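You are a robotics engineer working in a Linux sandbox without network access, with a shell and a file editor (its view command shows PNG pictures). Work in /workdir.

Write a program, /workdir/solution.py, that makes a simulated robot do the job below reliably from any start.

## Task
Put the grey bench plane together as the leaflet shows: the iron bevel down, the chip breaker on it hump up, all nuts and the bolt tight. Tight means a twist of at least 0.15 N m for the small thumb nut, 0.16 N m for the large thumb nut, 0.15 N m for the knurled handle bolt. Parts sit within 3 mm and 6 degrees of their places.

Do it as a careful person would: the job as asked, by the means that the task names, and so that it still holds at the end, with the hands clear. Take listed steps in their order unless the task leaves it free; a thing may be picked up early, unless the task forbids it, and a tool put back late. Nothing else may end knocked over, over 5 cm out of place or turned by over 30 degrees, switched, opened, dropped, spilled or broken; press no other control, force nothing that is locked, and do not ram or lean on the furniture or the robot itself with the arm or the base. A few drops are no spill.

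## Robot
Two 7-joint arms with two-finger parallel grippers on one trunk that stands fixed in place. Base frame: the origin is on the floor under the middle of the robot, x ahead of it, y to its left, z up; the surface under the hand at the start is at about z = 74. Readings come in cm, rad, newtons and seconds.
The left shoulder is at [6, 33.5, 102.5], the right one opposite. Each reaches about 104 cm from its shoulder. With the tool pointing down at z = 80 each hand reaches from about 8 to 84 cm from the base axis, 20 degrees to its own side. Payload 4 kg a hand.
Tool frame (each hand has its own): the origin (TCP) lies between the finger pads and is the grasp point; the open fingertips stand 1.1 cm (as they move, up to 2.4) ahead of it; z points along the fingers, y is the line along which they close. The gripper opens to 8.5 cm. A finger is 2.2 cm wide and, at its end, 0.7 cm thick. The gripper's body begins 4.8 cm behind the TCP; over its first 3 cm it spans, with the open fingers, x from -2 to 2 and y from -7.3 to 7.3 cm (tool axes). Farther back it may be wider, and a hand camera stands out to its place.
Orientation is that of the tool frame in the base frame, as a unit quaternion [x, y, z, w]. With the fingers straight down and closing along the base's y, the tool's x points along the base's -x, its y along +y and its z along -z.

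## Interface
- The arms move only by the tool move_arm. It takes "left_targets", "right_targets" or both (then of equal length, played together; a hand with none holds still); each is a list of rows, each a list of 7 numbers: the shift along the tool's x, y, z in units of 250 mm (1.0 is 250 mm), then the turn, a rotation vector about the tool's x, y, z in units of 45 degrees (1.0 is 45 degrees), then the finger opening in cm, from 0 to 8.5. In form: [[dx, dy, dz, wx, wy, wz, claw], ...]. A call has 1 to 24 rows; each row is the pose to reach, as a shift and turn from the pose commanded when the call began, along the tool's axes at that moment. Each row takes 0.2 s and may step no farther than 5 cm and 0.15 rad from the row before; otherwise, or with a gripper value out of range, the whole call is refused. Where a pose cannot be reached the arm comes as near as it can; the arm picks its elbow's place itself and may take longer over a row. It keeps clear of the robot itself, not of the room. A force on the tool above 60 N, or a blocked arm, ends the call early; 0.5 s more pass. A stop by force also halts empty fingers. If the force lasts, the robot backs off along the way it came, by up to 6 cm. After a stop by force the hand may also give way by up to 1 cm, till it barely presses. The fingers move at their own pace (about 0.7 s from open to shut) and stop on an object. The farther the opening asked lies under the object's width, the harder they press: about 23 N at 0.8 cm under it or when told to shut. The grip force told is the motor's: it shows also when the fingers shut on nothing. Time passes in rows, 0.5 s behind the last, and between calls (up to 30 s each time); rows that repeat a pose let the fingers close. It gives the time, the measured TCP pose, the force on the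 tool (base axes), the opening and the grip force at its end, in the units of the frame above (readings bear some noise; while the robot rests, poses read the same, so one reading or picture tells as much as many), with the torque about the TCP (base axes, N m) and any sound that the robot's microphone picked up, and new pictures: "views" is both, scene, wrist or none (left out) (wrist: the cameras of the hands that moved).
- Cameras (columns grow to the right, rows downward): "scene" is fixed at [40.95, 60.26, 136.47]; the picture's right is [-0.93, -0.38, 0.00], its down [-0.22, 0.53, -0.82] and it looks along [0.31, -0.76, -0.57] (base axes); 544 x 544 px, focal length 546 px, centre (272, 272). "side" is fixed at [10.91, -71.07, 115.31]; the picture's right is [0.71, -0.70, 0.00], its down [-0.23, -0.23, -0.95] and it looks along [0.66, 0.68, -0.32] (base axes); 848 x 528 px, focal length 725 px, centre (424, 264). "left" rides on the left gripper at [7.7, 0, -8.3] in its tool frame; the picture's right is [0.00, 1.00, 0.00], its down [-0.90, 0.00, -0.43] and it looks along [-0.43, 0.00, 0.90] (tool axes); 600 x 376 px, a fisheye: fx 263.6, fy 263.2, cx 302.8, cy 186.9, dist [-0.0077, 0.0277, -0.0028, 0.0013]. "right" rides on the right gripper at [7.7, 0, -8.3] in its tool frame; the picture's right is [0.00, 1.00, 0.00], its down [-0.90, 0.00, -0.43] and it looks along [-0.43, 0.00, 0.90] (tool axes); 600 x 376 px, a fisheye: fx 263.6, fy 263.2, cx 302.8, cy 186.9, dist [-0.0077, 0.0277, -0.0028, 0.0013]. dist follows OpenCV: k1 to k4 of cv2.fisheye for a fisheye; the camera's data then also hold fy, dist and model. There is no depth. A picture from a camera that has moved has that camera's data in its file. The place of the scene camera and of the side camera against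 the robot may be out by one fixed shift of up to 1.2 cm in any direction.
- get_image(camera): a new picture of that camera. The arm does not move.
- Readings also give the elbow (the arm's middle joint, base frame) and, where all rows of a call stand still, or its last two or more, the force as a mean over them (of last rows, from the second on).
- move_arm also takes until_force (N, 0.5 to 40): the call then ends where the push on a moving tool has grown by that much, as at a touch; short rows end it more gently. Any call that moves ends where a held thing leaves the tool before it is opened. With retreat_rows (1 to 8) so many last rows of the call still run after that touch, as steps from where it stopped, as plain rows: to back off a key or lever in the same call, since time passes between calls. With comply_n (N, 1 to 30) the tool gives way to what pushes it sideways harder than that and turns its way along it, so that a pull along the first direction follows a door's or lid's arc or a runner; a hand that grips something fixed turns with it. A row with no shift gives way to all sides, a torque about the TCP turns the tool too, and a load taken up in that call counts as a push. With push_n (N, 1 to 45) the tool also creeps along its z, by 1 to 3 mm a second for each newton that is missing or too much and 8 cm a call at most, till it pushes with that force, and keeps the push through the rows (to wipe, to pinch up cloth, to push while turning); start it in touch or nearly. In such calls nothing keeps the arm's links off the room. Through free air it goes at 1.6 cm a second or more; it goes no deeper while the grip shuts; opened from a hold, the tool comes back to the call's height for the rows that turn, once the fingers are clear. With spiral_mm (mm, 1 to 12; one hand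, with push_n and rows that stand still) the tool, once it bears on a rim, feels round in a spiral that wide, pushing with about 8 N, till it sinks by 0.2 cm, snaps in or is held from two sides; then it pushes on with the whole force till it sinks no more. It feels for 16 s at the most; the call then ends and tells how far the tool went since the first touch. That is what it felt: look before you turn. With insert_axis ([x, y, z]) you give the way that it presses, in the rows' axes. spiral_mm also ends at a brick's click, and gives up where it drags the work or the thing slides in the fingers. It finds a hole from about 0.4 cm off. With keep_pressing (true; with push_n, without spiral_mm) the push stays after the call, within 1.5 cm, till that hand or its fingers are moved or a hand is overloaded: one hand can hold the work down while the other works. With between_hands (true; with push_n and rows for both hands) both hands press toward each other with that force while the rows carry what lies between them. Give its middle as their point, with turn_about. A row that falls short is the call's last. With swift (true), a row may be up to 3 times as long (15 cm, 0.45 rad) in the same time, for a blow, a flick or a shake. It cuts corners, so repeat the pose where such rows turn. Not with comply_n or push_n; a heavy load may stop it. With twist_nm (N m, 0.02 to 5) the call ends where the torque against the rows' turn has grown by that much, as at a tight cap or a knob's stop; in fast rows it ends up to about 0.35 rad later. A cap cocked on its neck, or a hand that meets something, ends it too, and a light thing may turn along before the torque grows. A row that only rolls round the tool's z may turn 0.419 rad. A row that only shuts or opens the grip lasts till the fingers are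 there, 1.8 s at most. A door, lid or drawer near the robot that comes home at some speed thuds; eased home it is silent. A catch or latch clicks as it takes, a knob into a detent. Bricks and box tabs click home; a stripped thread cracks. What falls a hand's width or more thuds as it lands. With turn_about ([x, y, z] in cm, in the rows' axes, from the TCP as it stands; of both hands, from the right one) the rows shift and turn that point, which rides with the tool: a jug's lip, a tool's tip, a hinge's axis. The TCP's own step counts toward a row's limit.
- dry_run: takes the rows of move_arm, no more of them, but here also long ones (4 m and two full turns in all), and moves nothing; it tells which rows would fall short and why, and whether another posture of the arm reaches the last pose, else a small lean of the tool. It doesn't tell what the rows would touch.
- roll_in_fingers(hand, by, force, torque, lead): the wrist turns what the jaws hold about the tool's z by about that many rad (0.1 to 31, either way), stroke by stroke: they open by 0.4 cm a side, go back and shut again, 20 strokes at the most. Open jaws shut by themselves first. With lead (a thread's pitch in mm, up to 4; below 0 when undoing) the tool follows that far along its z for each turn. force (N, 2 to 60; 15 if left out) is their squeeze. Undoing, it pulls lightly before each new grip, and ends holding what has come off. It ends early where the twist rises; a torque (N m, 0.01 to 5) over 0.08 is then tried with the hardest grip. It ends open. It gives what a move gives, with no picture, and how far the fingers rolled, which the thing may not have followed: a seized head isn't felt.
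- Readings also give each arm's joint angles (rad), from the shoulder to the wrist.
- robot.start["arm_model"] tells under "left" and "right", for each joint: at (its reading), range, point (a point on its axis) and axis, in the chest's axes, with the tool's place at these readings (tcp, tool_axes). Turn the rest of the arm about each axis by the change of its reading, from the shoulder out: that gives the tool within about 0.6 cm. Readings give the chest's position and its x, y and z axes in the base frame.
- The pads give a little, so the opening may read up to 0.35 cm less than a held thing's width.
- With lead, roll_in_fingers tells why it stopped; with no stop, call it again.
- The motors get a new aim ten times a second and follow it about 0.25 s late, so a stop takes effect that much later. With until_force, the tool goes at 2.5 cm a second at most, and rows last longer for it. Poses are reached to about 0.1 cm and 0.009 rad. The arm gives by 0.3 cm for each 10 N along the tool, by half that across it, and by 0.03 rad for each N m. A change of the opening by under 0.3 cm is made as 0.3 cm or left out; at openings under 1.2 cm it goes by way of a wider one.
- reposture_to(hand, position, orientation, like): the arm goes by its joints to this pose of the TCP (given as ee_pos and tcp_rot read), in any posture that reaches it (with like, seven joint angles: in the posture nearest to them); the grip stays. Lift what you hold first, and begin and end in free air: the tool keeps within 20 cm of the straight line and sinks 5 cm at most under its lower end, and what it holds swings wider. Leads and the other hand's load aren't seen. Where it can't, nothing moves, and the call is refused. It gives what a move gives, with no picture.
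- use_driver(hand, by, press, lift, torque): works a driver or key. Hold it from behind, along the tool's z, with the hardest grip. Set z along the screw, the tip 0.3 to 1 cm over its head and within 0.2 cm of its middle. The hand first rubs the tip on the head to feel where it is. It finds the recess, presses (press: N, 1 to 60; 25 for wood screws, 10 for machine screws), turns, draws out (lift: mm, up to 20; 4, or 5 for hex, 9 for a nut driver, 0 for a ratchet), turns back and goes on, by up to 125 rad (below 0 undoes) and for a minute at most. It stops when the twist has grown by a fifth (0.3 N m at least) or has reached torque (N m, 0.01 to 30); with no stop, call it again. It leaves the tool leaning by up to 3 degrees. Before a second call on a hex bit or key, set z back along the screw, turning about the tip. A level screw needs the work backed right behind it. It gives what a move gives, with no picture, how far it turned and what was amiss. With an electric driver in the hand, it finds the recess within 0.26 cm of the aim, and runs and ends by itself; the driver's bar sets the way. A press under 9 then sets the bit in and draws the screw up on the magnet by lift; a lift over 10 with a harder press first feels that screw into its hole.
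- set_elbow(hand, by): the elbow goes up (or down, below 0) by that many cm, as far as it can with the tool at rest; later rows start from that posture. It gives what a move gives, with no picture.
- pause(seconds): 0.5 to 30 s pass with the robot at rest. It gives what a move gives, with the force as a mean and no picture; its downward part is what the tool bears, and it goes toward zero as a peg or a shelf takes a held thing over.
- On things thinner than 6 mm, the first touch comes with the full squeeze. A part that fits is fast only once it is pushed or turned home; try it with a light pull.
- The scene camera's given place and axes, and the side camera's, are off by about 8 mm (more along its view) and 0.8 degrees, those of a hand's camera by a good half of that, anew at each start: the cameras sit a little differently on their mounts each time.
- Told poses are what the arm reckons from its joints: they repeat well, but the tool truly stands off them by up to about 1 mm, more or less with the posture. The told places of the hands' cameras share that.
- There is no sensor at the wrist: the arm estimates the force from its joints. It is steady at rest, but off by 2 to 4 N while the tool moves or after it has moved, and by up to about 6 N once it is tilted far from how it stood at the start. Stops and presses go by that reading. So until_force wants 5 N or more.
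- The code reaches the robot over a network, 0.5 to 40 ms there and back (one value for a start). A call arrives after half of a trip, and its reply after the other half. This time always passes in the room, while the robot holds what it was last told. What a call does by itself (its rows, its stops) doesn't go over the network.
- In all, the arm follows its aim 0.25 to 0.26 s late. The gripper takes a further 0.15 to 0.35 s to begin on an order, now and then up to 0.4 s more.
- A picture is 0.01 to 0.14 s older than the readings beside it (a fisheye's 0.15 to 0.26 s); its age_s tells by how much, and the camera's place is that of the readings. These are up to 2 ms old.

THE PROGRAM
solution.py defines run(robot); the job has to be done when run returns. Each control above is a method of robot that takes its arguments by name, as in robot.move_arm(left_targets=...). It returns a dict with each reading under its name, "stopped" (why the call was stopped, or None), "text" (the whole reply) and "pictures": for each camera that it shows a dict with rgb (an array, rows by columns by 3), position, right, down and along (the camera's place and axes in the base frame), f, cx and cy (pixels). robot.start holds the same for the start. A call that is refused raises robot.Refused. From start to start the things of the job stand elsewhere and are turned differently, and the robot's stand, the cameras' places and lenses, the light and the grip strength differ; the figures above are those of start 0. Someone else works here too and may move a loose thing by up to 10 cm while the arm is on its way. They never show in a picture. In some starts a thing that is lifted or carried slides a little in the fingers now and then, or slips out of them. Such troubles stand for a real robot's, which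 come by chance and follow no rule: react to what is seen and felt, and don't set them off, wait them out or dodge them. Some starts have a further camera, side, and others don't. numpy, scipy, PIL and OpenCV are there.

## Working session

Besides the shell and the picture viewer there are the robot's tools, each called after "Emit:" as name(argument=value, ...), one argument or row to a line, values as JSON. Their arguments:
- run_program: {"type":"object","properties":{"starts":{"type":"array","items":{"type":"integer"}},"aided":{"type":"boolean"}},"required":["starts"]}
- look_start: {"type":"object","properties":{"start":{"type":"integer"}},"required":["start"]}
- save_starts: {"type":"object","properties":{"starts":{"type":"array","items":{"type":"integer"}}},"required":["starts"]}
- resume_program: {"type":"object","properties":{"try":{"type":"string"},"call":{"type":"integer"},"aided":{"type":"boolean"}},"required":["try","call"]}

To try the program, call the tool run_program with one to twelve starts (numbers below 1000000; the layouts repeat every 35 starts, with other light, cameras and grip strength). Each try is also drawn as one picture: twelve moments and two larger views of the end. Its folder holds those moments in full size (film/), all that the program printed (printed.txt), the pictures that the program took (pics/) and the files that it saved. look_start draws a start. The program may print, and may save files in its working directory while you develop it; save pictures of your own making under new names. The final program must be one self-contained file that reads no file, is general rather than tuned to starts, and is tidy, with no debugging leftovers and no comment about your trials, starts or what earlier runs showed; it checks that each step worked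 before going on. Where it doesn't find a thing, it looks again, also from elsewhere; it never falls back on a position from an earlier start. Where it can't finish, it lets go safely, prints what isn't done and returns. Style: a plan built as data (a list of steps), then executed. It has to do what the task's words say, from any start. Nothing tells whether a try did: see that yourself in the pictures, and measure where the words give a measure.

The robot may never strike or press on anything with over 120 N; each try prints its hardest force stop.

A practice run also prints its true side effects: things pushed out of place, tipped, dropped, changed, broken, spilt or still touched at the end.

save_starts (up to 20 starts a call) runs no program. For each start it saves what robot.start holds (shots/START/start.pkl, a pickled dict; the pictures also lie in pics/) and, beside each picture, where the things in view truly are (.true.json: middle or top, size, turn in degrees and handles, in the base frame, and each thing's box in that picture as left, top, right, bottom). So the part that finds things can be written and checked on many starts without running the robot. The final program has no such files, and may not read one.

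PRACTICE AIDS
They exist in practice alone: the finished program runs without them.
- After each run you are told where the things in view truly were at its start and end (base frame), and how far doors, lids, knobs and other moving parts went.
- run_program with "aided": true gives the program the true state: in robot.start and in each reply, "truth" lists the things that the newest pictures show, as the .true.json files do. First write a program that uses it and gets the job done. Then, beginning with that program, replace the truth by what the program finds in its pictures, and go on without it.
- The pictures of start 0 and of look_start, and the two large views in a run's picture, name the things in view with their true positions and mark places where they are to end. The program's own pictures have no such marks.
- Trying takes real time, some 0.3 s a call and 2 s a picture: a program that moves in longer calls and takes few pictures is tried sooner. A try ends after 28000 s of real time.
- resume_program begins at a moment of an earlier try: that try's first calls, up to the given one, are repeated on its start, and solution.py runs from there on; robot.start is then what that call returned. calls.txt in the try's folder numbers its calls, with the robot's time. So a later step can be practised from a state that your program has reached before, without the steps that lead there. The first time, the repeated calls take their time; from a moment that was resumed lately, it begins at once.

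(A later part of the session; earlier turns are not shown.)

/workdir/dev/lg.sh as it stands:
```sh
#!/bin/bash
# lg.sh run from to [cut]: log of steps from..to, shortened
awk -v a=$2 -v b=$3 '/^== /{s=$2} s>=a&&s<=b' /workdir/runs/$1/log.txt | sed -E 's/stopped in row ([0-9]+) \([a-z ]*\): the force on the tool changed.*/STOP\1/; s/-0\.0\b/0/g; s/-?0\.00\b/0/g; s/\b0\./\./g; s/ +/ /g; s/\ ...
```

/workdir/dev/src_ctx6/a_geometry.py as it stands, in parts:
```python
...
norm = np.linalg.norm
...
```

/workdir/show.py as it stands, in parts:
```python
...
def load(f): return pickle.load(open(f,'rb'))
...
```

```bash
cd /workdir; dev/lg.sh 030_start104 0 6 150 | grep -v "plane s=\|load \|hover\|mounts" | head -90
```

```text
== 0 look over the bench t=0 call=0 real=0
 find 1.57 .87 [39.48 -16.51 74.00|.0 0 -90.0]
 find .93 .32 [46.30 8.33 75.15|28.5 -110.9 -111.3]
 find 1.71 .90 [59.01 42.53 75.60|.0 0 -90.0]
 find 1.58 .77 [42.81 38.37 75.60|0 0 -89.8]
 find 1.54 .93 [75.41 -17.19 74.00|0 0 -.9]
 find 1.66 .80 [50.03 40.38 75.60|0 0 -90.0]
 find 1.50 .87 [61.05 -18.56 74.60|.0 0 -.3]
 find 1.59 .84 [69.16 32.69 74.00|0 .0 .7]
 find 1.66 .83 [45.46 5.84 74.80|-2.1 180.0 .0]
 find 1.68 .91 [54.75 -.02 74.00|.0 0 -.3]
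 find 1.51 .81 [67.26 15.92 74.00|0 .0 -.1]
== 1 stand the body within reach t=106 call=58 real=276
 prospects [48.95 20.10 74.01|.1 .0 -10.7] [.92 .99 1. .49 . . .05 .68 .98 .99 1.]
 prospects [63.96 -.94 74.00|0 0 -120.0] [.97 1. .72 1. .21 . . . .85 .58 .76]
 prospects [62.63 -1.02 74.00|0 0 -110.0] [.97 1. .85 1. .96 .96 .96 .98 .97 .69 .99]
 prospects [61.31 .43 74.00|0 0 -100.0] [.98 1. .96 1. .96 .96 .96 1. 1. .7 1.]
 prospects [61.50 1.91 74.00|0 0 -90.0] [.98 1. .96 1. .96 .95 .96 1. 1. .7 1.]
 prospects [61.69 1.93 74.00|0 0 -80.0] [.98 1. .96 1. .93 .89 .95 1. 1. .7 1.]
 prospects [63.37 -1.02 74.00|0 0 -70.0] [.99 1. .97 .97 .92 .88 .95 1. 1. .73 1.]
 prospects [63.54 .56 74.00|0 0 -60.0] [.99 .99 .72 .57 .78 .71 .83 1. 1. .87 1.]
 route left g4 .91*.41 of .82 ('[49.09 24.00 74.00|.0 0 .0]', False)
 146s v19 body locate s=.61 [48.90 20.15 73.88|.0 .0 -10.7] err [. .05 -.11] tilt 0 yaw -11.0
 150s v20 body locate s=.63 [48.90 20.13 73.91|-.1 -.1 -10.7] err [. .04 -.08] tilt 0 yaw -11.0
 155s grab F [.1 -2.1 -.8] gap 6.16 28.6
 164s put down [-.06 -.08 -.05|0 .1 .3] F [-2. 1. -7.4] gap 6.16 28.7
 route left g0 .93*.91 of .89 False
 169s v23 body locate s=.65 [49.13 24.01 73.93|-.1 -.1 -.1] err [.02 .01 -.06] tilt 0 yaw .0
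 172s v24 body locate s=.68 [49.11 24.00 73.92|-.1 -.1 -.1] err [. .01 -.07] tilt 0 yaw .0
 178s grab F [-1.5 .9 -.3] gap 6.16 28.7
 188s put down [-.16 -.01 -.09|-.2 -.1 0] F [-1.4 . -7.9] gap 6.16 29.5
== 2 clear the bench round the body t=190 call=96 real=400
== 3 seat the frog t=190 call=96 real=414
 route left g0 .99*.29 of .29 False
 208s v27 frog locate s=.75 [39.54 -16.43 73.96|.0 -.1 -90.3] err [.06 -.03 -.04] tilt 45 yaw -90.0
 211s v28 frog locate s=.75 [39.56 -16.40 73.91|0 -.1 -90.1] err [.07 -. -.1] tilt 45 yaw -90.0
 216s grab F [-2.2 -.1 -1.1] gap 5.2 28.2
 239s lower -.06 [-.01 .05 -.06|.2 0 .1] F [-.5 .6 -2.3] gap 5.2 28.5 STOP22
 242s v33 frog inspect [.01 .06 -.07|.3 0 .0] s=.53 err [.14 .09 -.14] tilt 45 yaw -100.0
== 4 start a small thumb nut on the frog's stud t=242 call=127 real=469
 route left g0 .92*.89 of .81 False
 249s v34 frog nut locate s=.75 [54.74 .01 74.00|0 0 -15.4] err [.04 .01 -.] tilt 0 yaw 7.0
 252s v35 frog nut locate s=.73 [54.74 0 74.00|0 0 -15.4] err [.04 . -.] tilt 0 yaw 7.0
 258s grab F [-.8 -.5 1.1] gap 2.08 28.8
 278s lower -.02 [.02 .01 .74|-.2 .2 34.8] F [-4.4 1.3 3.9] gap 2.04 29.4
 281s catch None rise 0 [.04 -.02 .73|-.1 .4 -5.4] F [1.5 -1.4 -5.] gap 2.04 28.7
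 285s v40 frog nut inspect [-.07 .01 .51|0 -.7 0] s=.83 err [.08 .03 -.3] tilt 0 yaw -86.0
== 5 tighten the frog's nut t=285 call=162 real=519
 290s v41 frog nut inspect [.02 0 .89|-.1 .3 0] s=.83 err [.06 -.06 .04] tilt 0 yaw -86.0
 roll -.20 .75 height .89
 409s wound 6.6 turns in 51 F [-2.4 1.1 -.6] gap 2.08 21.6
 454s wrench [.21 .16 .21 .24 .27] of .166 F [-1.7 -.3 -1.3] gap 2.76 .1
 459s v42 frog nut inspect [0 0 .18|-.1 .2 .0] s=.74 err [.08 .03 .04] tilt 0 yaw 163.0
== 6 set the handle on its pins t=459 call=216 real=693
 find 1.50 .82 [46.14 7.69 75.15|29.0 -110.6 -111.0]
 route right g0 0*.96 of 0 False
 shove False [9.546 9.546 .] .0 [39.76 8.58 76.60|166.3 68.9 .0]
 shove False [6.75 11.691 .] .0 [40.34 7.02 76.60|155.9 90.0 .0]
 shove False [-3.106 -11.591 .] .0 [44.90 18.17 76.60|109.6 -142.8 0]
 shove False [-3.494 13.04 .] .0 [45.09 5.27 76.60|109.6 142.8 .0]
 shove False [3.365 12.557 .] .0 [41.40 5.13 76.60|142.8 109.6 .0]
 shove False [9.093 5.25 .] .0 [39.50 9.91 76.60|173.9 46.6 .0]
 shove False [-4.75 -8.227 .] .0 [45.66 16.24 76.60|90.0 -155.9 0]
 shove False [. 12.5 .] .0 [43.26 4.43 76.60|127.3 127.3 .0]
 shove False [9.659 2.588 .] .0 [39.50 11.07 76.60|178.5 23.5 .0]
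 shove False [-5.657 -5.657 .] .0 [45.81 14.63 76.60|68.9 -166.3 0]
 shove False [-5.75 9.959 .] .0 [46.64 6.24 76.60|90.0 155.9 .0]
 shove False [-6.062 -3.5 .] .0 [45.86 13.58 76.60|46.6 -173.9 0]
 shove False [9.5 . .] .0 [39.51 12.08 76.60|180.0 .0 .0]
 shove False [-. -12.5 .] .0 [43.26 19.43 76.60|127.3 -127.3 0]
 shove False [-7.244 -1.941 .] .0 [46.16 12.86 76.60|23.5 -178.5 0]
 shove False [9.659 -2.588 .] .0 [39.06 13.21 76.60|178.5 -23.5 0]
 shove False [-6.5 . .] .0 [47.01 12.08 76.60|.0 180.0 .0]
 shove False [-6.761 1.812 .] .0 [51.09 9.99 76.60|23.5 178.5 .0]
 shove False [-6.928 4. .] .0 [50.28 8.03 76.60|46.6 173.9 .0]
 shove False [-7.425 7.425 .] .0 [48.36 6.99 76.60|68.9 166.3 .0]
 shove False [8.132 -8.132 .] .0 [37.54 17.81 76.60|166.3 -68.9 0]
 shove False [9.959 -5.75 .] .0 [35.86 16.36 76.60|173.9 -46.6 0]
 shove False [5. -8.66 .] .0 [39.44 18.71 76.60|155.9 -90.0 0]
 shove False [2.459 -9.176 .] .0 [41.21 19.76 76.60|142.8 -109.6 0]
Trying to set the handle on its pins: no hand can get at it.
== 6 set the handle on its pins t=472 call=225 real=819
 find 1.58 .84 [46.15 7.69 75.15|28.9 -110.6 -111.0]
 route right g0 0*.96 of 0 False
 shove False [9.546 9.546 .] .0 [39.79 8.59 76.60|166.3 68.9 .0]
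 shove False [6.75 11.691 .] .0 [40.36 7.02 76.60|155.9 90.0 .0]
 shove False [-3.106 -11.591 .] .0 [44.96 18.32 76.60|109.6 -142.8 0]
 shove False [-3.494 13.04 .] .0 [45.11 5.28 76.60|109.6 142.8 .0]
 shove False [3.365 12.557 .] .0 [41.43 5.13 76.60|142.8 109.6 .0]
 shove False [9.093 5.25 .] .0 [39.52 9.91 76.60|173.9 46.6 .0]
```

View /workdir/runs/030_start104/film.png

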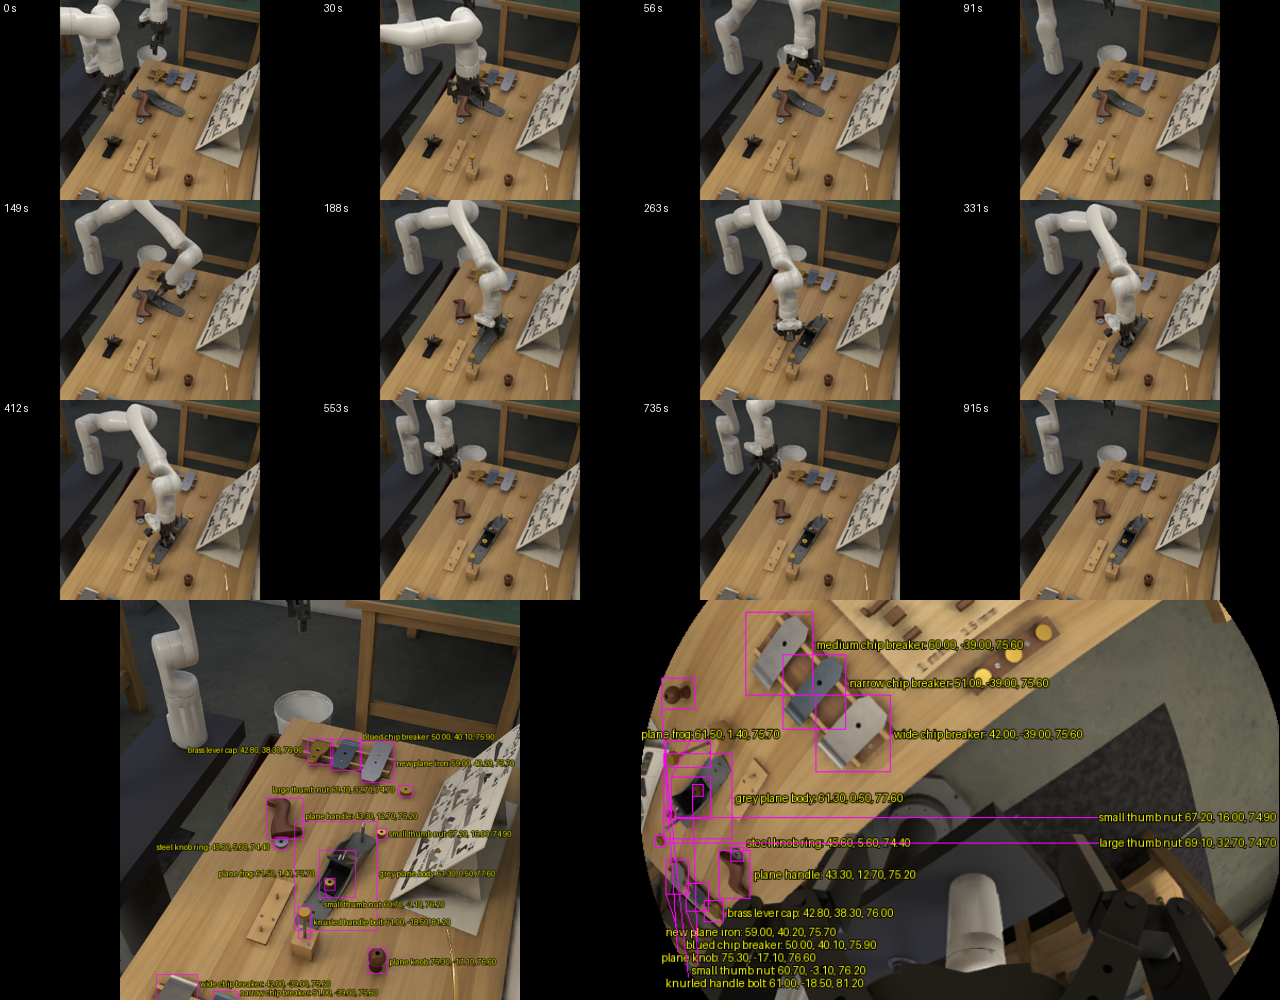

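```bash
cd /workdir && python3 - <<'E'
import pickle,glob,numpy as np
f=sorted(glob.glob('runs/030_start104/s*.pkl'))[2]; i,c,st=pickle.load(open(f,'rb')); g=st['ground'][0]/10
d=np.linalg.norm(g[:,:2]-(43.3,12.7),axis=1); print(len(g[d<6]), g[d<6].min(0), g[d<6].max(0))
E
dev/lg.sh 030_start57 1 13 190 | grep -v "plane s=.[6-9]\|load .* s=.[6-9]\|hover\|mounts\|prospects\|grab\|locate s=.[6-9]" | head -120
```

```text
595 [40.4  8.  74.4] [48.8 16.4 83.6]
== 1 stand the body within reach t=107 call=58 real=272
 route left g0 .99*.97 of .97 False
 166s put down [-.12 .04 -.02|-.1 0 -.1] F [-1.4 .3 -5.4] gap 6.16 29.0 STOP7
== 2 clear the bench round the body t=169 call=77 real=346
== 3 seat the frog t=169 call=77 real=357
 route right g0 .97*.28 of .29 False
 217s lower -.08 [.02 .02 -.08|.1 .0 .1] F [-.9 .7 -.9] gap 5.21 30.0
 222s v29 frog inspect [.03 .01 -.07|.0 .1 .3] s=.65 err [.08 .11 -.13] tilt 45 yaw -90.0
== 4 start a small thumb nut on the frog's stud t=222 call=108 real=417
 route left g3 .94*.43 of .84 ('[45.00 -15.00 74.00|.0 0 .0]', False)
 276s put down [-.06 -.03 -.06|.2 0 .1] F [-2.7 -.3 4.1] gap 2.03 29.8 STOP7
 route left g0 .98*.89 of .89 False
 317s lower .07 [0 .01 .83|-.1 -.1 35.3] F [-1.6 .3 .8] gap 2.03 29.9 STOP8
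 320s catch None rise .01 [.01 .02 .81|0 .2 -5.1] F [.9 -.7 -2.4] gap 2.03 29.6
 326s v40 frog nut inspect [-.08 .02 .49|-.1 -.8 0] s=.87 err [.08 .1 -.32] tilt 0 yaw -168.0
== 5 tighten the frog's nut t=326 call=166 real=538
 330s v41 frog nut inspect [-.08 -.02 .55|.3 -.8 .0] s=.88 err [.01 .12 -.31] tilt 0 yaw -168.0
 roll -.20 .75 height .55
 451s wound 6.6 turns in 51 F [-4.2 1.3 -.4] gap 2.06 16.8
 496s wrench [.16 .28 .2 .27 .2] of .166 F [-.2 2.3 -1.5] gap 2.76 .0
 502s v42 frog nut inspect [0 0 .16|0 .2 .0] s=.77 err [.03 .06 .02] tilt 0 yaw 80.0
== 6 set the handle on its pins t=502 call=217 real=716
 route right g0 .74*.96 of .97 False
 537s lower .95 [.09 .05 .95|0 -.2 0] F [-.6 1. .9] gap 2.42 29.4 STOP8
 538s lower .94 [.14 .05 .94|0 -.2 0] F [-1.3 .3 1.6] gap 2.42 29.9 STOP4
 542s SPIRAL [-.12 .06 .02|.5 -.2 0] F [-.8 -.5 -.2] gap 2.42 30.2 the right tool went since the first touch: [-.08, .22, -.92] stopped in row 1 (right hand): it sank and bears again, or is 
 544s lower .01 [-.12 .06 .01|.5 -.2 0] F [-.8 -.2 -.3] gap 2.42 29.2 STOP3
 547s v49 handle inspect [-.07 -.09 .21|-.2 -.1 -.3] s=.64 err [-.03 .01 .11] tilt 0 yaw -91.0
== 7 start the bolt through the handle t=547 call=251 real=764
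 find .69 .42 [86.21 -15.85 77.33|-66.3 16.0 66.2]
 find 1.26 .84 [71.06 -33.41 74.60|.0 0 -.8]
 route right g0 .92*.90 of .90 False
 660s SHORT [-4.10 19.56 10.50|-10.6 -6.0 25.3][.14 .888 -.019 .911 .232 1.356 .213][.157 .894 . .901 .216 1.363 .214] F [-2.6 -4.5 .7] gap 2.24 30.0 stops so far: 1 stopped in row 8 (right 
Trying to start the bolt through the handle: the hand met something on its way.
== 7 start the bolt through the handle t=660 call=313 real=868
 route right g10 1.00*.90 of .90 False
 662s SHORT [-2.74 16.63 11.26|-13.6 -9.6 12.5][.199 .883 -.087 .972 .367 1.344 .291][.245 .886 . .961 .297 1.342 .32] F [-2.7 -.9 -.2] gap 2.34 29.1 stops so far: 2 stopped in row 6 (right 
Trying to start the bolt through the handle: the hand met something on its way.
== 7 start the bolt through the handle t=662 call=314 real=871
 route right g10 1.00*.90 of .90 False
 SLID? .01 .03
 669s v69 body plane [10.49 -.05 .50|0 0 .1] s=.77 [52.36 .54 73.90|0 -.1 -90.8] err [-.05 .04 -.09] tilt 0 yaw -91.0
 673s v70 body plane [10.46 -.04 .50|0 0 .2] s=.76 [52.36 .55 73.90|.0 -.1 -90.8] err [-.05 .05 -.09] tilt 0 yaw -91.0
 684s lower -.06 [-.03 0 .39|.5 .0 139.8] F [-.5 -.1 1.8] gap 2.34 30.5 stops so far: 2 STOP7
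 688s catch None rise -.02 [.02 .05 .38|.4 -.4 99.5] F [2.2 2.6 -4.2] gap 2.34 30.2 stops so far: 2
 692s v71 bolt inspect [.01 -.01 .13|.3 .5 .0] s=.67 err [-.09 .18 -.32] tilt 0 yaw -95.0
== 8 tighten the handle bolt t=692 call=338 real=906
 695s v72 bolt inspect [.02 0 .30|0 .9 0] s=.75 err [-.1 .07 -.22] tilt 0 yaw -95.0
 roll -1.15 1.15 height .30
 758s wound 4.1 turns in 12 F [-2.6 -5.1 1.] gap 2.13 16.7 stops so far: 2
 797s wrench [.07 .18 .13 .12] of .174 F [-.5 1.4 -.6] gap 2.9 .1 stops so far: 2
 802s v73 bolt inspect [.02 0 .05|-.3 .7 0] s=.73 err [-.05 .1 -.06] tilt 0 yaw -84.0
== 9 lay the iron on the frog, bevel down t=802 call=377 real=1017
 route left g0 .89*.64 of .57 False
 824s SHORT [-2.06 -2.84 .32|.4 .1 -.6][3.06 -1.389 1.527 1.166 1.429 1.681 .501][.44 .904 . 1.118 .008 1.114 1.153] F [-1.7 1.1 -2.] gap 5.08 30.3 stops so far: 2
 826s SHORT [-1.55 -2.03 .26|.4 .1 -.6][3.06 -1.36 1.574 1.194 1.382 1.644 .478][.453 .891 . 1.145 .008 1.101 1.14] F [-1.2 .1 .1] gap 5.08 29.5 stops so far: 2
reposture refused
 829s SHORT [-.95 -1.14 -.01|.5 .5 -.6][3.058 -1.347 1.583 1.225 1.363 1.627 .449][.465 .872 . 1.177 .001 1.084 1.131] F [-2.7 1.9 1.] gap 5.08 29.2 stops so far: 2
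reposture refused
Trying to lay the iron on the frog, bevel down: the arm does not get there.
== 9 lay the iron on the frog, bevel down t=831 call=400 real=1045
 route left g14 1.00*.58 of .64 False
 838s v78 body plane [3.67 -.01 .50|.0 .0 .1] s=.90 [52.11 .74 73.90|.0 .0 -92.1] err [.01 .03 -.09] tilt 0 yaw -92.0
 843s v79 body plane [3.70 -.01 .50|.0 .0 .1] s=.91 [52.11 .77 73.90|.0 .0 -92.1] err [.01 .07 -.09] tilt 0 yaw -92.0
 849s lower .44 [-.05 -.02 .44|.5 0 .0] F [-.7 2.5 -1.3] gap 5.08 28.8 stops so far: 2 STOP20
 853s v80 iron inspect [-.05 -.05 -.03|.0 .4 .2] s=.84 err [-.03 -.03 -.17] tilt 45 yaw -92.0
== 10 lay the chip breaker on the iron, hump up t=853 call=417 real=1072
 route left g0 .88*.57 of .51 False
 887s lower .31 [0 .01 .31|.1 .1 .4] F [-3.1 2.9 -.7] gap 5.08 29.8 stops so far: 2 STOP19
 891s v87 breaker inspect [-.02 0 .08|-.5 .3 .2] s=.66 err [-. .1 -.05] tilt 45 yaw -92.0
== 11 lay the lever cap on the chip breaker t=891 call=447 real=1112
 route left g0 .88*.21 of .19 False
 924s lower -.03 [.06 -.02 -.03|-.2 .2 -.3] F [-2.3 2.6 -3.5] gap 2.52 29.3 stops so far: 2 STOP19
 927s v94 body plane s=.49 [52.13 .77 74.01|0 0 -92.2] err [.03 .07 .02] tilt 0 yaw -92.0
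 927s v94 body plane s=.49 [52.13 .77 74.01|0 0 -92.2] err [.03 .07 .02] tilt 0 yaw -92.0
Trying to lay the lever cap on the chip breaker: the plane is not where it was.
== 11 lay the lever cap on the chip breaker t=927 call=477 real=1156
 930s SHORT [-1.04 -.12 1.39|3.0 4.7 -4.0][3.06 -1.023 1.583 1.435 1.004 1.538 .75][.617 .541 . 1.392 -.087 1.155 1.532] F [-2.1 .4 -.9] gap 8.5 .1 stops so far: 2
 932s SHORT [-1.12 -.03 1.31|3.0 4.8 -4.0][3.056 -.967 1.66 1.436 .935 1.48 .792][.615 .539 . 1.393 -.089 1.157 1.536] F [-2.4 .9 -.8] gap 8.5 .1 stops so far: 2
 find 1.70 .82 [52.12 .72 74.00|0 0 -92.2]
 966s v98 cap inspect [0 0 .22|.1 .3 -.3] s=.65 err [.04 -.04 .25] tilt 45 yaw -92.0
== 12 start the large thumb nut t=966 call=495 real=1191
 route left g2 .92*.20 of .41 ('[45.00 -19.50 74.00|.0 0 60.0]', False)
Trying to start the large thumb nut: there is no room for the hand.
== 12 start the large thumb nut t=982 call=498 real=1212
 route left g0 .16*.44 of .07 False
Trying to start the large thumb nut: there is no room for the hand.
== 12 start the large thumb nut t=988 call=504 real=1219
 route left g2 .92*.20 of .41 ('[45.00 -19.50 74.00|.0 0 60.0]', False)
Trying to start the large thumb nut: there is no room for the hand.
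== 12 start the large thumb nut t=1004 call=507 real=1245
 route left g0 .08*.44 of .03 False
 1019s v105 large nut load .14 [-.18 -.05 .32|-.1 0 .0] s=.49 err [-.21 .28 -.25] tilt 2 yaw 147.0
 1030s v107 large nut load .03 [-.18 -.07 .32|-.1 -.1 .0] s=.58 err [-.26 -.34 -.13] tilt 51 yaw -142.0
 1043s lower -.08 [-.06 -.01 .67|.0 0 155.0] F [-3.4 3.7 -.2] gap 3.18 30.0 stops so far: 2 STOP8
 1046s catch None rise .29 [-.01 .01 .91|-.3 .0 115.0] F [-2.8 -.2 -1.8] gap 3.11 29.5 stops so far: 2
 1052s lower -.12 [-.03 -.05 .63|.6 -.1 155.0] F [-3.5 .9 -2.8] gap 3.11 30.0 stops so far: 2 STOP6
 1055s catch (0, 0) rise .47 [-.07 -.03 .95|.2 -.2 115.1] F [-1.4 -.4 -2.8] gap 3.11 30.0 stops so far: 2
 1060s lower -.27 [-.24 .04 .48|-.3 .1 155.0] F [-1.6 .6 .7] gap 3.11 29.7 stops so far: 2
 1063s catch (.15, 0) rise .24 [-.29 .05 .73|-.5 .1 114.9] F [-.7 -.8 -2.9] gap 3.11 29.7 stops so far: 2
 1068s lower -.27 [.01 -.01 .48|-.5 -.2 155.1] F [-1.1 2.2 -1.2] gap 3.11 30.2 stops so far: 2
 1071s catch (-.15, 0) rise .25 [-.09 -.01 .72|-1.1 -.1 115.2] F [-2. 1. -3.7] gap 3.11 29.7 stops so far: 2
 1076s lower -.28 [.05 .19 .47|-.8 .1 155.0] F [-.9 4.5 -1.1] gap 3.11 29.5 stops so far: 2
 1080s catch (0, .15) rise .24 [-.02 .16 .72|-1.0 .1 114.9] F [-1.6 2.7 -2.3] gap 3.11 29.9 stops so far: 2
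 1084s lower -.26 [-.18 -.10 .49|-.4 -.1 155.1] F [-2. 1.8 1.4] gap 3.11 30.7 stops so far: 2
 1088s catch (0, -.15) rise .22 [-.21 -.01 .71|-.7 .0 115.0] F [-2.6 -.8 -2.] gap 3.11 29.8 stops so far: 2
 1093s lower -.26 [-.33 .11 .49|-.1 -.1 155.3] F [-2.3 2.8 -.6] gap 3.11 29.5 stops so far: 2
 1096s catch (.3, 0) rise .25 [-.34 .16 .73|-.4 -.1 115.5] F [-2.9 -.8 -1.6] gap 3.11 29.6 stops so far: 2
 1101s lower -.40 [.17 -.11 .35|-.8 -.1 155.3] F [-.8 2. -4.1] gap 3.08 29.1 stops so far: 2
 1104s catch (-.3, 0) rise 0 [.02 -.19 .33|-1.1 .4 115.4] F [-2.5 -1.6 -7.7] gap 3.08 29.4 stops so far: 2
 1110s v109 large nut inspect [.05 -.05 .56|.0 .2 .0] s=.67 err [-.19 -.16 -.28] tilt 45 yaw -175.0
== 13 tighten the large thumb nut t=1110 call=594 real=1404
 1116s v110 large nut inspect [0 0 .68|-.1 -.1 0] s=.66 err [-.03 .1 -.15] tilt 45 yaw -175.0
 roll -.35 .35 height .68
 1262s wound 6.5 turns in 62 F [-2.7 1.4 -1.] gap 3.11 17.4 stops so far: 2
 1291s wrench [.35 .37 .29] of .250 F [-1.8 1.9 -2.5] gap 3.85 .1 stops so far: 2
 1295s v111 large nut inspect [-.01 .02 -.06|-.3 .0 .0] s=.66 err [-. .08 -.15] tilt 45 yaw 45.0
```

```bash
cd /workdir && dev/lg.sh 030_start42 2 99 200 | grep -v "plane s=.[6-9]\|load .* s=.[6-9]\|hover\|mounts\|prospects\|grab\|locate s=.[6-9]" | head -100
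```

```text
== 2 beside cap t=105 call=58 real=261
 route left g1 .88*.66 of .58 False
Trying to beside cap: it slipped out of the fingers.
== 2 beside cap t=164 call=77 real=320
 find 1.69 .90 [56.64 20.50 74.84|-126.7 127.9 .0]
 route right g0 0*0 of 0 False
 shove True [3.864 -1.035 .] .46 [56.64 20.86 77.65|178.5 -23.5 0]
 196s on top [56.66 20.93 77.24|-178.3 22.8 .2] F [-.5 .7 2.] gap .0 25.6 STOP9
 196s pressed [56.71 20.92 77.24|-178.3 23.0 0] F [-1.4 1. 5.3] gap .0 33.6
 198s shoved [60.60 19.82 77.23|-178.4 23.0 .2] F [-1.1 1.2 5.1] gap .0 26.0
 find 1.72 .89 [59.92 19.57 74.84|124.3 -130.2 0]
 247s put down [-.02 .02 -.09|0 .5 .1] F [.2 .6 .6] gap 3.08 43.8
 278s put down [-.03 .10 -.06|0 .2 .1] F [-1. .5 .3] gap 3.21 43.7
 310s put down [-.05 0 -.10|-.1 .5 .1] F [1. .8 .3] gap 2.05 43.9
 route right g0 0*0 of 0 False
 shove False [1.5 . .] .9 [56.03 19.93 76.60|180.0 .0 .0]
 324s shoved [57.54 19.96 76.42|179.7 -.7 .2] F [-2.1 .7 .6] gap .0 33.6
 find 1.66 .87 [60.92 19.52 74.84|121.5 -132.8 0]
 route left g3 .79*.06 of .52 ('[53.77 .42 99.00|90.0 0 .0]', True)
 route right g6 1.00*.25 of .66 ('[68.61 -.01 74.00|.0 0 180.0]', False)
 400s put down [.02 .06 -.21|-.3 .0 -.1] F [-1.2 1.1 2.5] gap 2.48 44.2
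 route left g1 .90*.66 of .59 False
Trying RECOVERED cap 424
 434s put down [.01 -.04 -.12|.1 .1 0] F [.5 -.2 .6] gap 2.48 43.9
== 3 beside iron t=436 call=227 real=631
 route left g0 .88*.55 of .50 False
Trying to beside iron: it slipped out of the fingers.
== 3 beside iron t=460 call=244 real=654
 find 1.85 .98 [56.86 19.36 74.26|-127.1 127.4 .0]
 505s put down [.06 -.01 -.08|.2 .2 -.1] F [-.4 1. 2.4] gap 3.21 43.4
 route right g0 0*0 of 0 False
 shove True [4.763 2.75 .] .45 [56.82 17.27 77.20|155.9 -90.0 0]
 518s on top [56.91 17.24 76.63|155.9 -89.8 -.4] F [.2 1.5 2.9] gap .0 34.0 STOP10
 519s pressed [56.91 17.24 76.63|156.0 -89.9 -.2] F [-.8 1.9 6.2] gap .0 34.1
 522s shoved [61.69 19.99 76.60|155.9 -89.8 -.4] F [-3.1 -.2 5.5] gap .0 33.8
 find 1.88 .96 [59.44 20.83 74.26|-128.4 126.1 .0]
 route right g12 .15*.13 of .49 ('[51.74 -.13 99.00|-90.0 .0 0]', True)
 route left g14 1.00*.56 of .56 False
Trying RECOVERED iron 591
 609s put down [.04 .02 -.49|-.1 .1 .2] F [-1.4 .5 8.] gap 5.08 43.3
== 4 beside ring t=612 call=325 real=811
 route left g0 .94*.18 of .17 False
Trying to beside ring: it slipped out of the fingers.
== 4 beside ring t=636 call=342 real=835
 find 1.02 .74 [45.63 21.65 75.64|31.0 112.8 35.0]
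 route right g1 .86*.08 of .16 ('[46.50 -1.50 74.00|.0 0 60.0]', False)
 SLID? .95 .11
 686s put down [-.15 .03 -.06|-.3 .2 -.1] F [-.9 1.7 2.7] gap 3.13 43.5
 route left g0 .94*.18 of .17 False
Trying RECOVERED ring 715
 728s put down [-.04 .01 -.04|-.2 .2 -.1] F [.2 .7 2.1] gap 3.21 43.9
== 5 beside frog nut t=730 call=393 real=933
 route left g0 .95*.90 of .86 False
Trying to beside frog nut: it slipped out of the fingers.
== 5 beside frog nut t=758 call=410 real=963
 find 1.30 .56 [45.94 21.92 75.03|-122.9 9.1 122.9]
 route right g1 .34*.43 of .79 ('[46.50 -1.50 74.00|.0 0 .0]', False)
 799s SHORT [-.13 5.31 -6.82|-1.6 .2 .6][1.494 1.154 -.178 1.428 1.312 1.412 -2.594][1.6 1.146 . 1.416 1.188 1.302 -2.544] F [. .4 1.7] gap 3.59 .0
 801s SHORT [-.17 5.22 -6.65|-1.8 .1 .6][1.492 1.157 -.176 1.424 1.314 1.41 -2.592][1.597 1.149 . 1.409 1.187 1.302 -2.54] F [-2.6 .1 .8] gap 3.59 .0
 807s SHORT [16.57 .02 -7.72|0 .1 .1][1.504 .925 .051 1.279 1.171 1.307 -2.155][1.485 .937 . 1.254 1.195 1.344 -2.155] F [-1.1 .2 2.9] gap 3.59 .0
Trying to beside frog nut: the arm does not get there.
== 5 beside frog nut t=809 call=434 real=1014
 route right g1 .31*.43 of .78 ('[46.50 -1.50 74.00|.0 0 .0]', False)
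 820s SHORT [14.16 -4.20 -2.10|.1 .1 .1][1.527 .92 .028 1.365 1.187 1.311 -2.246][1.517 .93 . 1.344 1.197 1.335 -2.243] F [1.5 1.9 1.3] gap 3.59 .2
 822s SHORT [14.19 -4.21 -2.09|.1 .1 .1][1.525 .92 .028 1.365 1.185 1.311 -2.244][1.517 .929 . 1.344 1.198 1.335 -2.243] F [1.6 1.8 1.3] gap 3.59 .0
 830s SHORT [.40 3.19 -3.81|-.9 .1 .3][1.576 1.159 .068 1.414 1.22 1.199 -2.52][1.543 1.166 . 1.393 1.261 1.251 -2.524] F [-1.1 -1. 1.7] gap 3.59 .1
 831s SHORT [.42 3.19 -3.85|-.8 .1 .4][1.576 1.157 .068 1.415 1.222 1.197 -2.522][1.544 1.164 . 1.395 1.263 1.25 -2.526] F [-.8 -.3 1.5] gap 3.59 .0
 836s SHORT [14.59 -.07 -6.84|.1 .2 -.1][1.504 .942 .047 1.326 1.204 1.267 -2.21][1.485 .953 . 1.304 1.228 1.3 -2.209] F [-1.1 -.1 1.1] gap 3.59 .0
Trying to beside frog nut: the arm does not get there.
== 5 beside frog nut t=838 call=453 real=1046
 route right g5 .53*.25 of .78 ('[46.50 -1.50 74.00|.0 0 .0]', False)
 861s v99 frog nut load .02 [.03 0 .06|.0 .3 0] s=.59 err [.01 -.03 .03] tilt 90 yaw 88.0
 SLID? .63 .16
 874s put down [-.05 .02 -.14|.0 -.1 .2] F [1. -.7 5.3] gap 2.05 43.4
 route right g0 .98*.90 of .88 False
Trying RECOVERED frog nut 896
 911s put down [0 -.13 -.09|.3 -.2 0] F [1.1 -.1 3.5] gap 2.0 44.2
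== 6 rest frog nut 1 t=913 call=493 real=1137
 route left g3 .94*.11 of .96 ('[54.17 -.83 99.30|-91.5 -63.7 -31.1]', True)
 SLID? .74 .19
 route right g12 1.00*.98 of .98 False
 989s put down [-.02 -.10 .01|0 .1 .1] F [-.3 -.1 1.5] gap 1.49 44.0
 POSED frog nut 1
 route right g11 .98*.05 of .89 ('[54.17 -.83 99.30|-22.8 -127.6 -85.3]', True)
 SLID? .88 .11
 route left g12 1.00*.41 of .90 ('[46.50 -1.50 74.00|.0 0 120.0]', False)
 SLID? .63 .15
 1063s put down [-.05 -.05 -.04|0 .2 -.3] F [2.1 1.5 1.7] gap 2.05 43.4
 route right g0 .98*.90 of .88 False
Trying RECOVERED frog nut 1094
 1110s put down [0 .03 -.09|-.2 0 .2] F [1.5 .4 .6] gap 2.08 44.0
== 99 take the hands clear t=1112 call=580 real=1373
The plane is together.
```

```bash
cd /workdir && dev/lg.sh 030_start57 0 0 150 | grep find; grep -n "stopped in row [68] (right" runs/030_start57/log.txt | cut -c150-420; dev/lg.sh 030_start57 7 7 150 | head -22;  dev/lg.sh 030_start57 12 12 150 | head -30
```

```text
 find 1.35 .82 [49.52 -31.39 74.00|.0 0 -89.7]
 find 1.41 .84 [65.04 -8.29 74.00|.0 .0 -116.5]
 find 1.69 .86 [68.98 27.60 75.60|0 0 -90.0]
 find 1.57 .78 [52.86 25.39 75.60|.0 .0 -90.5]
 find 1.25 .87 [75.82 -43.93 74.00|0 0 -.9]
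 find 1.73 .85 [59.98 25.45 75.60|0 0 -90.0]
 find .62 .18 [32.17 -6.01 74.28|-10.8 85.7 11.5]
 find 1.53 .84 [77.18 21.86 74.00|0 .0 -1.7]
 find 1.72 .91 [58.82 -17.46 74.80|2.8 180.0 0]
 find 1.62 .88 [73.33 -4.39 74.00|0 0 -.2]
 find 1.53 .87 [44.54 -2.85 74.00|.0 .0 0]
y as much as was asked; the commanded pose now l
[-2.6 -4.5  0.7] gap 2.24 30.0 stops so far: 1 stopped in row 8 (right hand): the arm was blocked; the commanded pose is now the measured one
[-2.7 -0.9 -0.2] gap 2.34 29.1 stops so far: 2 stopped in row 6 (right hand): the arm was blocked; the commanded pose is now the measured one
== 7 start the bolt through the handle t=547 call=251 real=764
 find .69 .42 [86.21 -15.85 77.33|-66.3 16.0 66.2]
 find 1.26 .84 [71.06 -33.41 74.60|.0 0 -.8]
 route right g0 .92*.90 of .90 False
 648s v65 bolt locate s=.79 [71.02 -33.47 74.59|.0 0 -.8] err [.02 .02 -.01] tilt 0 yaw -90.0
 651s v66 bolt locate s=.83 [71.03 -33.49 74.59|.1 -.1 -.9] err [.02 . -.01] tilt 0 yaw -90.0
 656s grab F [-.3 1.8 2.] gap 2.2 29.6
 657s v67 bolt load .04 [-.09 -.02 -.08|-.1 .2 .0] s=.63 err [-.01 .03 -.01] tilt 0 yaw -90.0
 660s SHORT [-4.10 19.56 10.50|-10.6 -6.0 25.3][.14 .888 -.019 .911 .232 1.356 .213][.157 .894 . .901 .216 1.363 .214] F [-2.6 -4.5 .7] gap 2.24 30.0 
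Trying to start the bolt through the handle: the hand met something on its way.
== 7 start the bolt through the handle t=660 call=313 real=868
 route right g10 1.00*.90 of .90 False
 662s SHORT [-2.74 16.63 11.26|-13.6 -9.6 12.5][.199 .883 -.087 .972 .367 1.344 .291][.245 .886 . .961 .297 1.342 .32] F [-2.7 -.9 -.2] gap 2.34 29.1 
Trying to start the bolt through the handle: the hand met something on its way.
== 7 start the bolt through the handle t=662 call=314 real=871
 route right g10 1.00*.90 of .90 False
 SLID? .01 .03
 669s v69 bolt load .03 [.15 -.54 .48|-18.6 -2.9 -.4] s=.83 err [-.19 -.07 -.06] tilt 19 yaw -56.0
 669s v69 body plane [10.49 -.05 .50|0 0 .1] s=.77 [52.36 .54 73.90|0 -.1 -90.8] err [-.05 .04 -.09] tilt 0 yaw -91.0
 673s v70 bolt load .01 [.15 -.55 .48|-18.6 -2.8 -.4] s=.70 err [-.22 -.03 -.1] tilt 1 yaw -56.0
 673s v70 body plane [10.46 -.04 .50|0 0 .2] s=.76 [52.36 .55 73.90|.0 -.1 -90.8] err [-.05 .05 -.09] tilt 0 yaw -91.0
 673s hover [-.01 -.05 .02|.0 .1 .3] F [-.1 -.5 .1] gap 2.34 29.9 stops so far: 2
== 12 start the large thumb nut t=966 call=495 real=1191
 route left g2 .92*.20 of .41 ('[45.00 -19.50 74.00|.0 0 60.0]', False)
 982s v99 large nut locate s=.83 [77.25 22.14 73.69|-2.9 -12.6 161.1] err [.01 .23 -.32] tilt 0 yaw 146.0
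Trying to start the large thumb nut: there is no room for the hand.
== 12 start the large thumb nut t=982 call=498 real=1212
 route left g0 .16*.44 of .07 False
 986s v100 large nut locate s=.90 [77.18 22.21 73.69|8.8 -2.1 -18.4] err [-.07 .3 -.32] tilt 0 yaw 146.0
 988s v101 large nut locate s=.83 [77.17 21.83 74.01|.0 .0 -.5] err [-.03 .03 .01] tilt 0 yaw 146.0
Trying to start the large thumb nut: there is no room for the hand.
== 12 start the large thumb nut t=988 call=504 real=1219
 route left g2 .92*.20 of .41 ('[45.00 -19.50 74.00|.0 0 60.0]', False)
 1004s v102 large nut locate s=.83 [77.24 22.16 73.72|-2.1 -13.5 164.2] err [. .25 -.29] tilt 0 yaw 146.0
Trying to start the large thumb nut: there is no room for the hand.
== 12 start the large thumb nut t=1004 call=507 real=1245
 route left g0 .08*.44 of .03 False
 1007s v103 large nut locate s=.90 [77.15 22.20 73.71|9.3 -1.4 -15.3] err [-.09 .29 -.3] tilt 0 yaw 146.0
 1010s v104 large nut locate s=.78 [77.12 22.15 73.74|9.3 -1.4 -15.2] err [-.11 .24 -.27] tilt 0 yaw 146.0
 1018s grab F [-1.7 1. .] gap 3.25 29.9 stops so far: 2
 1019s v105 large nut load .14 [-.18 -.05 .32|-.1 0 .0] s=.49 err [-.21 .28 -.25] tilt 2 yaw 147.0
 1030s v107 large nut load .03 [-.18 -.07 .32|-.1 -.1 .0] s=.58 err [-.26 -.34 -.13] tilt 51 yaw -142.0
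 1030s v107 body plane s=.79 [52.06 .71 73.97|.1 -.1 -92.2] err [-.04 .01 -.02] tilt 0 yaw -92.0
 1037s v108 large nut load .02 [-.16 -.09 .32|-.2 -.2 .0] s=.63 err [-.24 -.32 -.14] tilt 51 yaw -143.0
 1037s v108 body plane s=.76 [52.07 .71 73.97|.1 -.1 -92.2] err [-.04 . -.02] tilt 0 yaw -92.0
 1037s hover [.04 -.04 -.04|0 .2 -.1] F [-2.8 1.4 -1.8] gap 3.18 29.7 stops so far: 2
 1043s lower -.08 [-.06 -.01 .67|.0 0 155.0] F [-3.4 3.7 -.2] gap 3.18 30.0 stops so far: 2 STOP8
 1046s catch None rise .29 [-.01 .01 .91|-.3 .0 115.0] F [-2.8 -.2 -1.8] gap 3.11 29.5 stops so far: 2
 1052s lower -.12 [-.03 -.05 .63|.6 -.1 155.0] F [-3.5 .9 -2.8] gap 3.11 30.0 stops so far: 2 STOP6
 1055s catch (0, 0) rise .47 [-.07 -.03 .95|.2 -.2 115.1] F [-1.4 -.4 -2.8] gap 3.11 30.0 stops so far: 2
 1060s lower -.27 [-.24 .04 .48|-.3 .1 155.0] F [-1.6 .6 .7] gap 3.11 29.7 stops so far: 2
 1063s catch (.15, 0) rise .24 [-.29 .05 .73|-.5 .1 114.9] F [-.7 -.8 -2.9] gap 3.11 29.7 stops so far: 2
```

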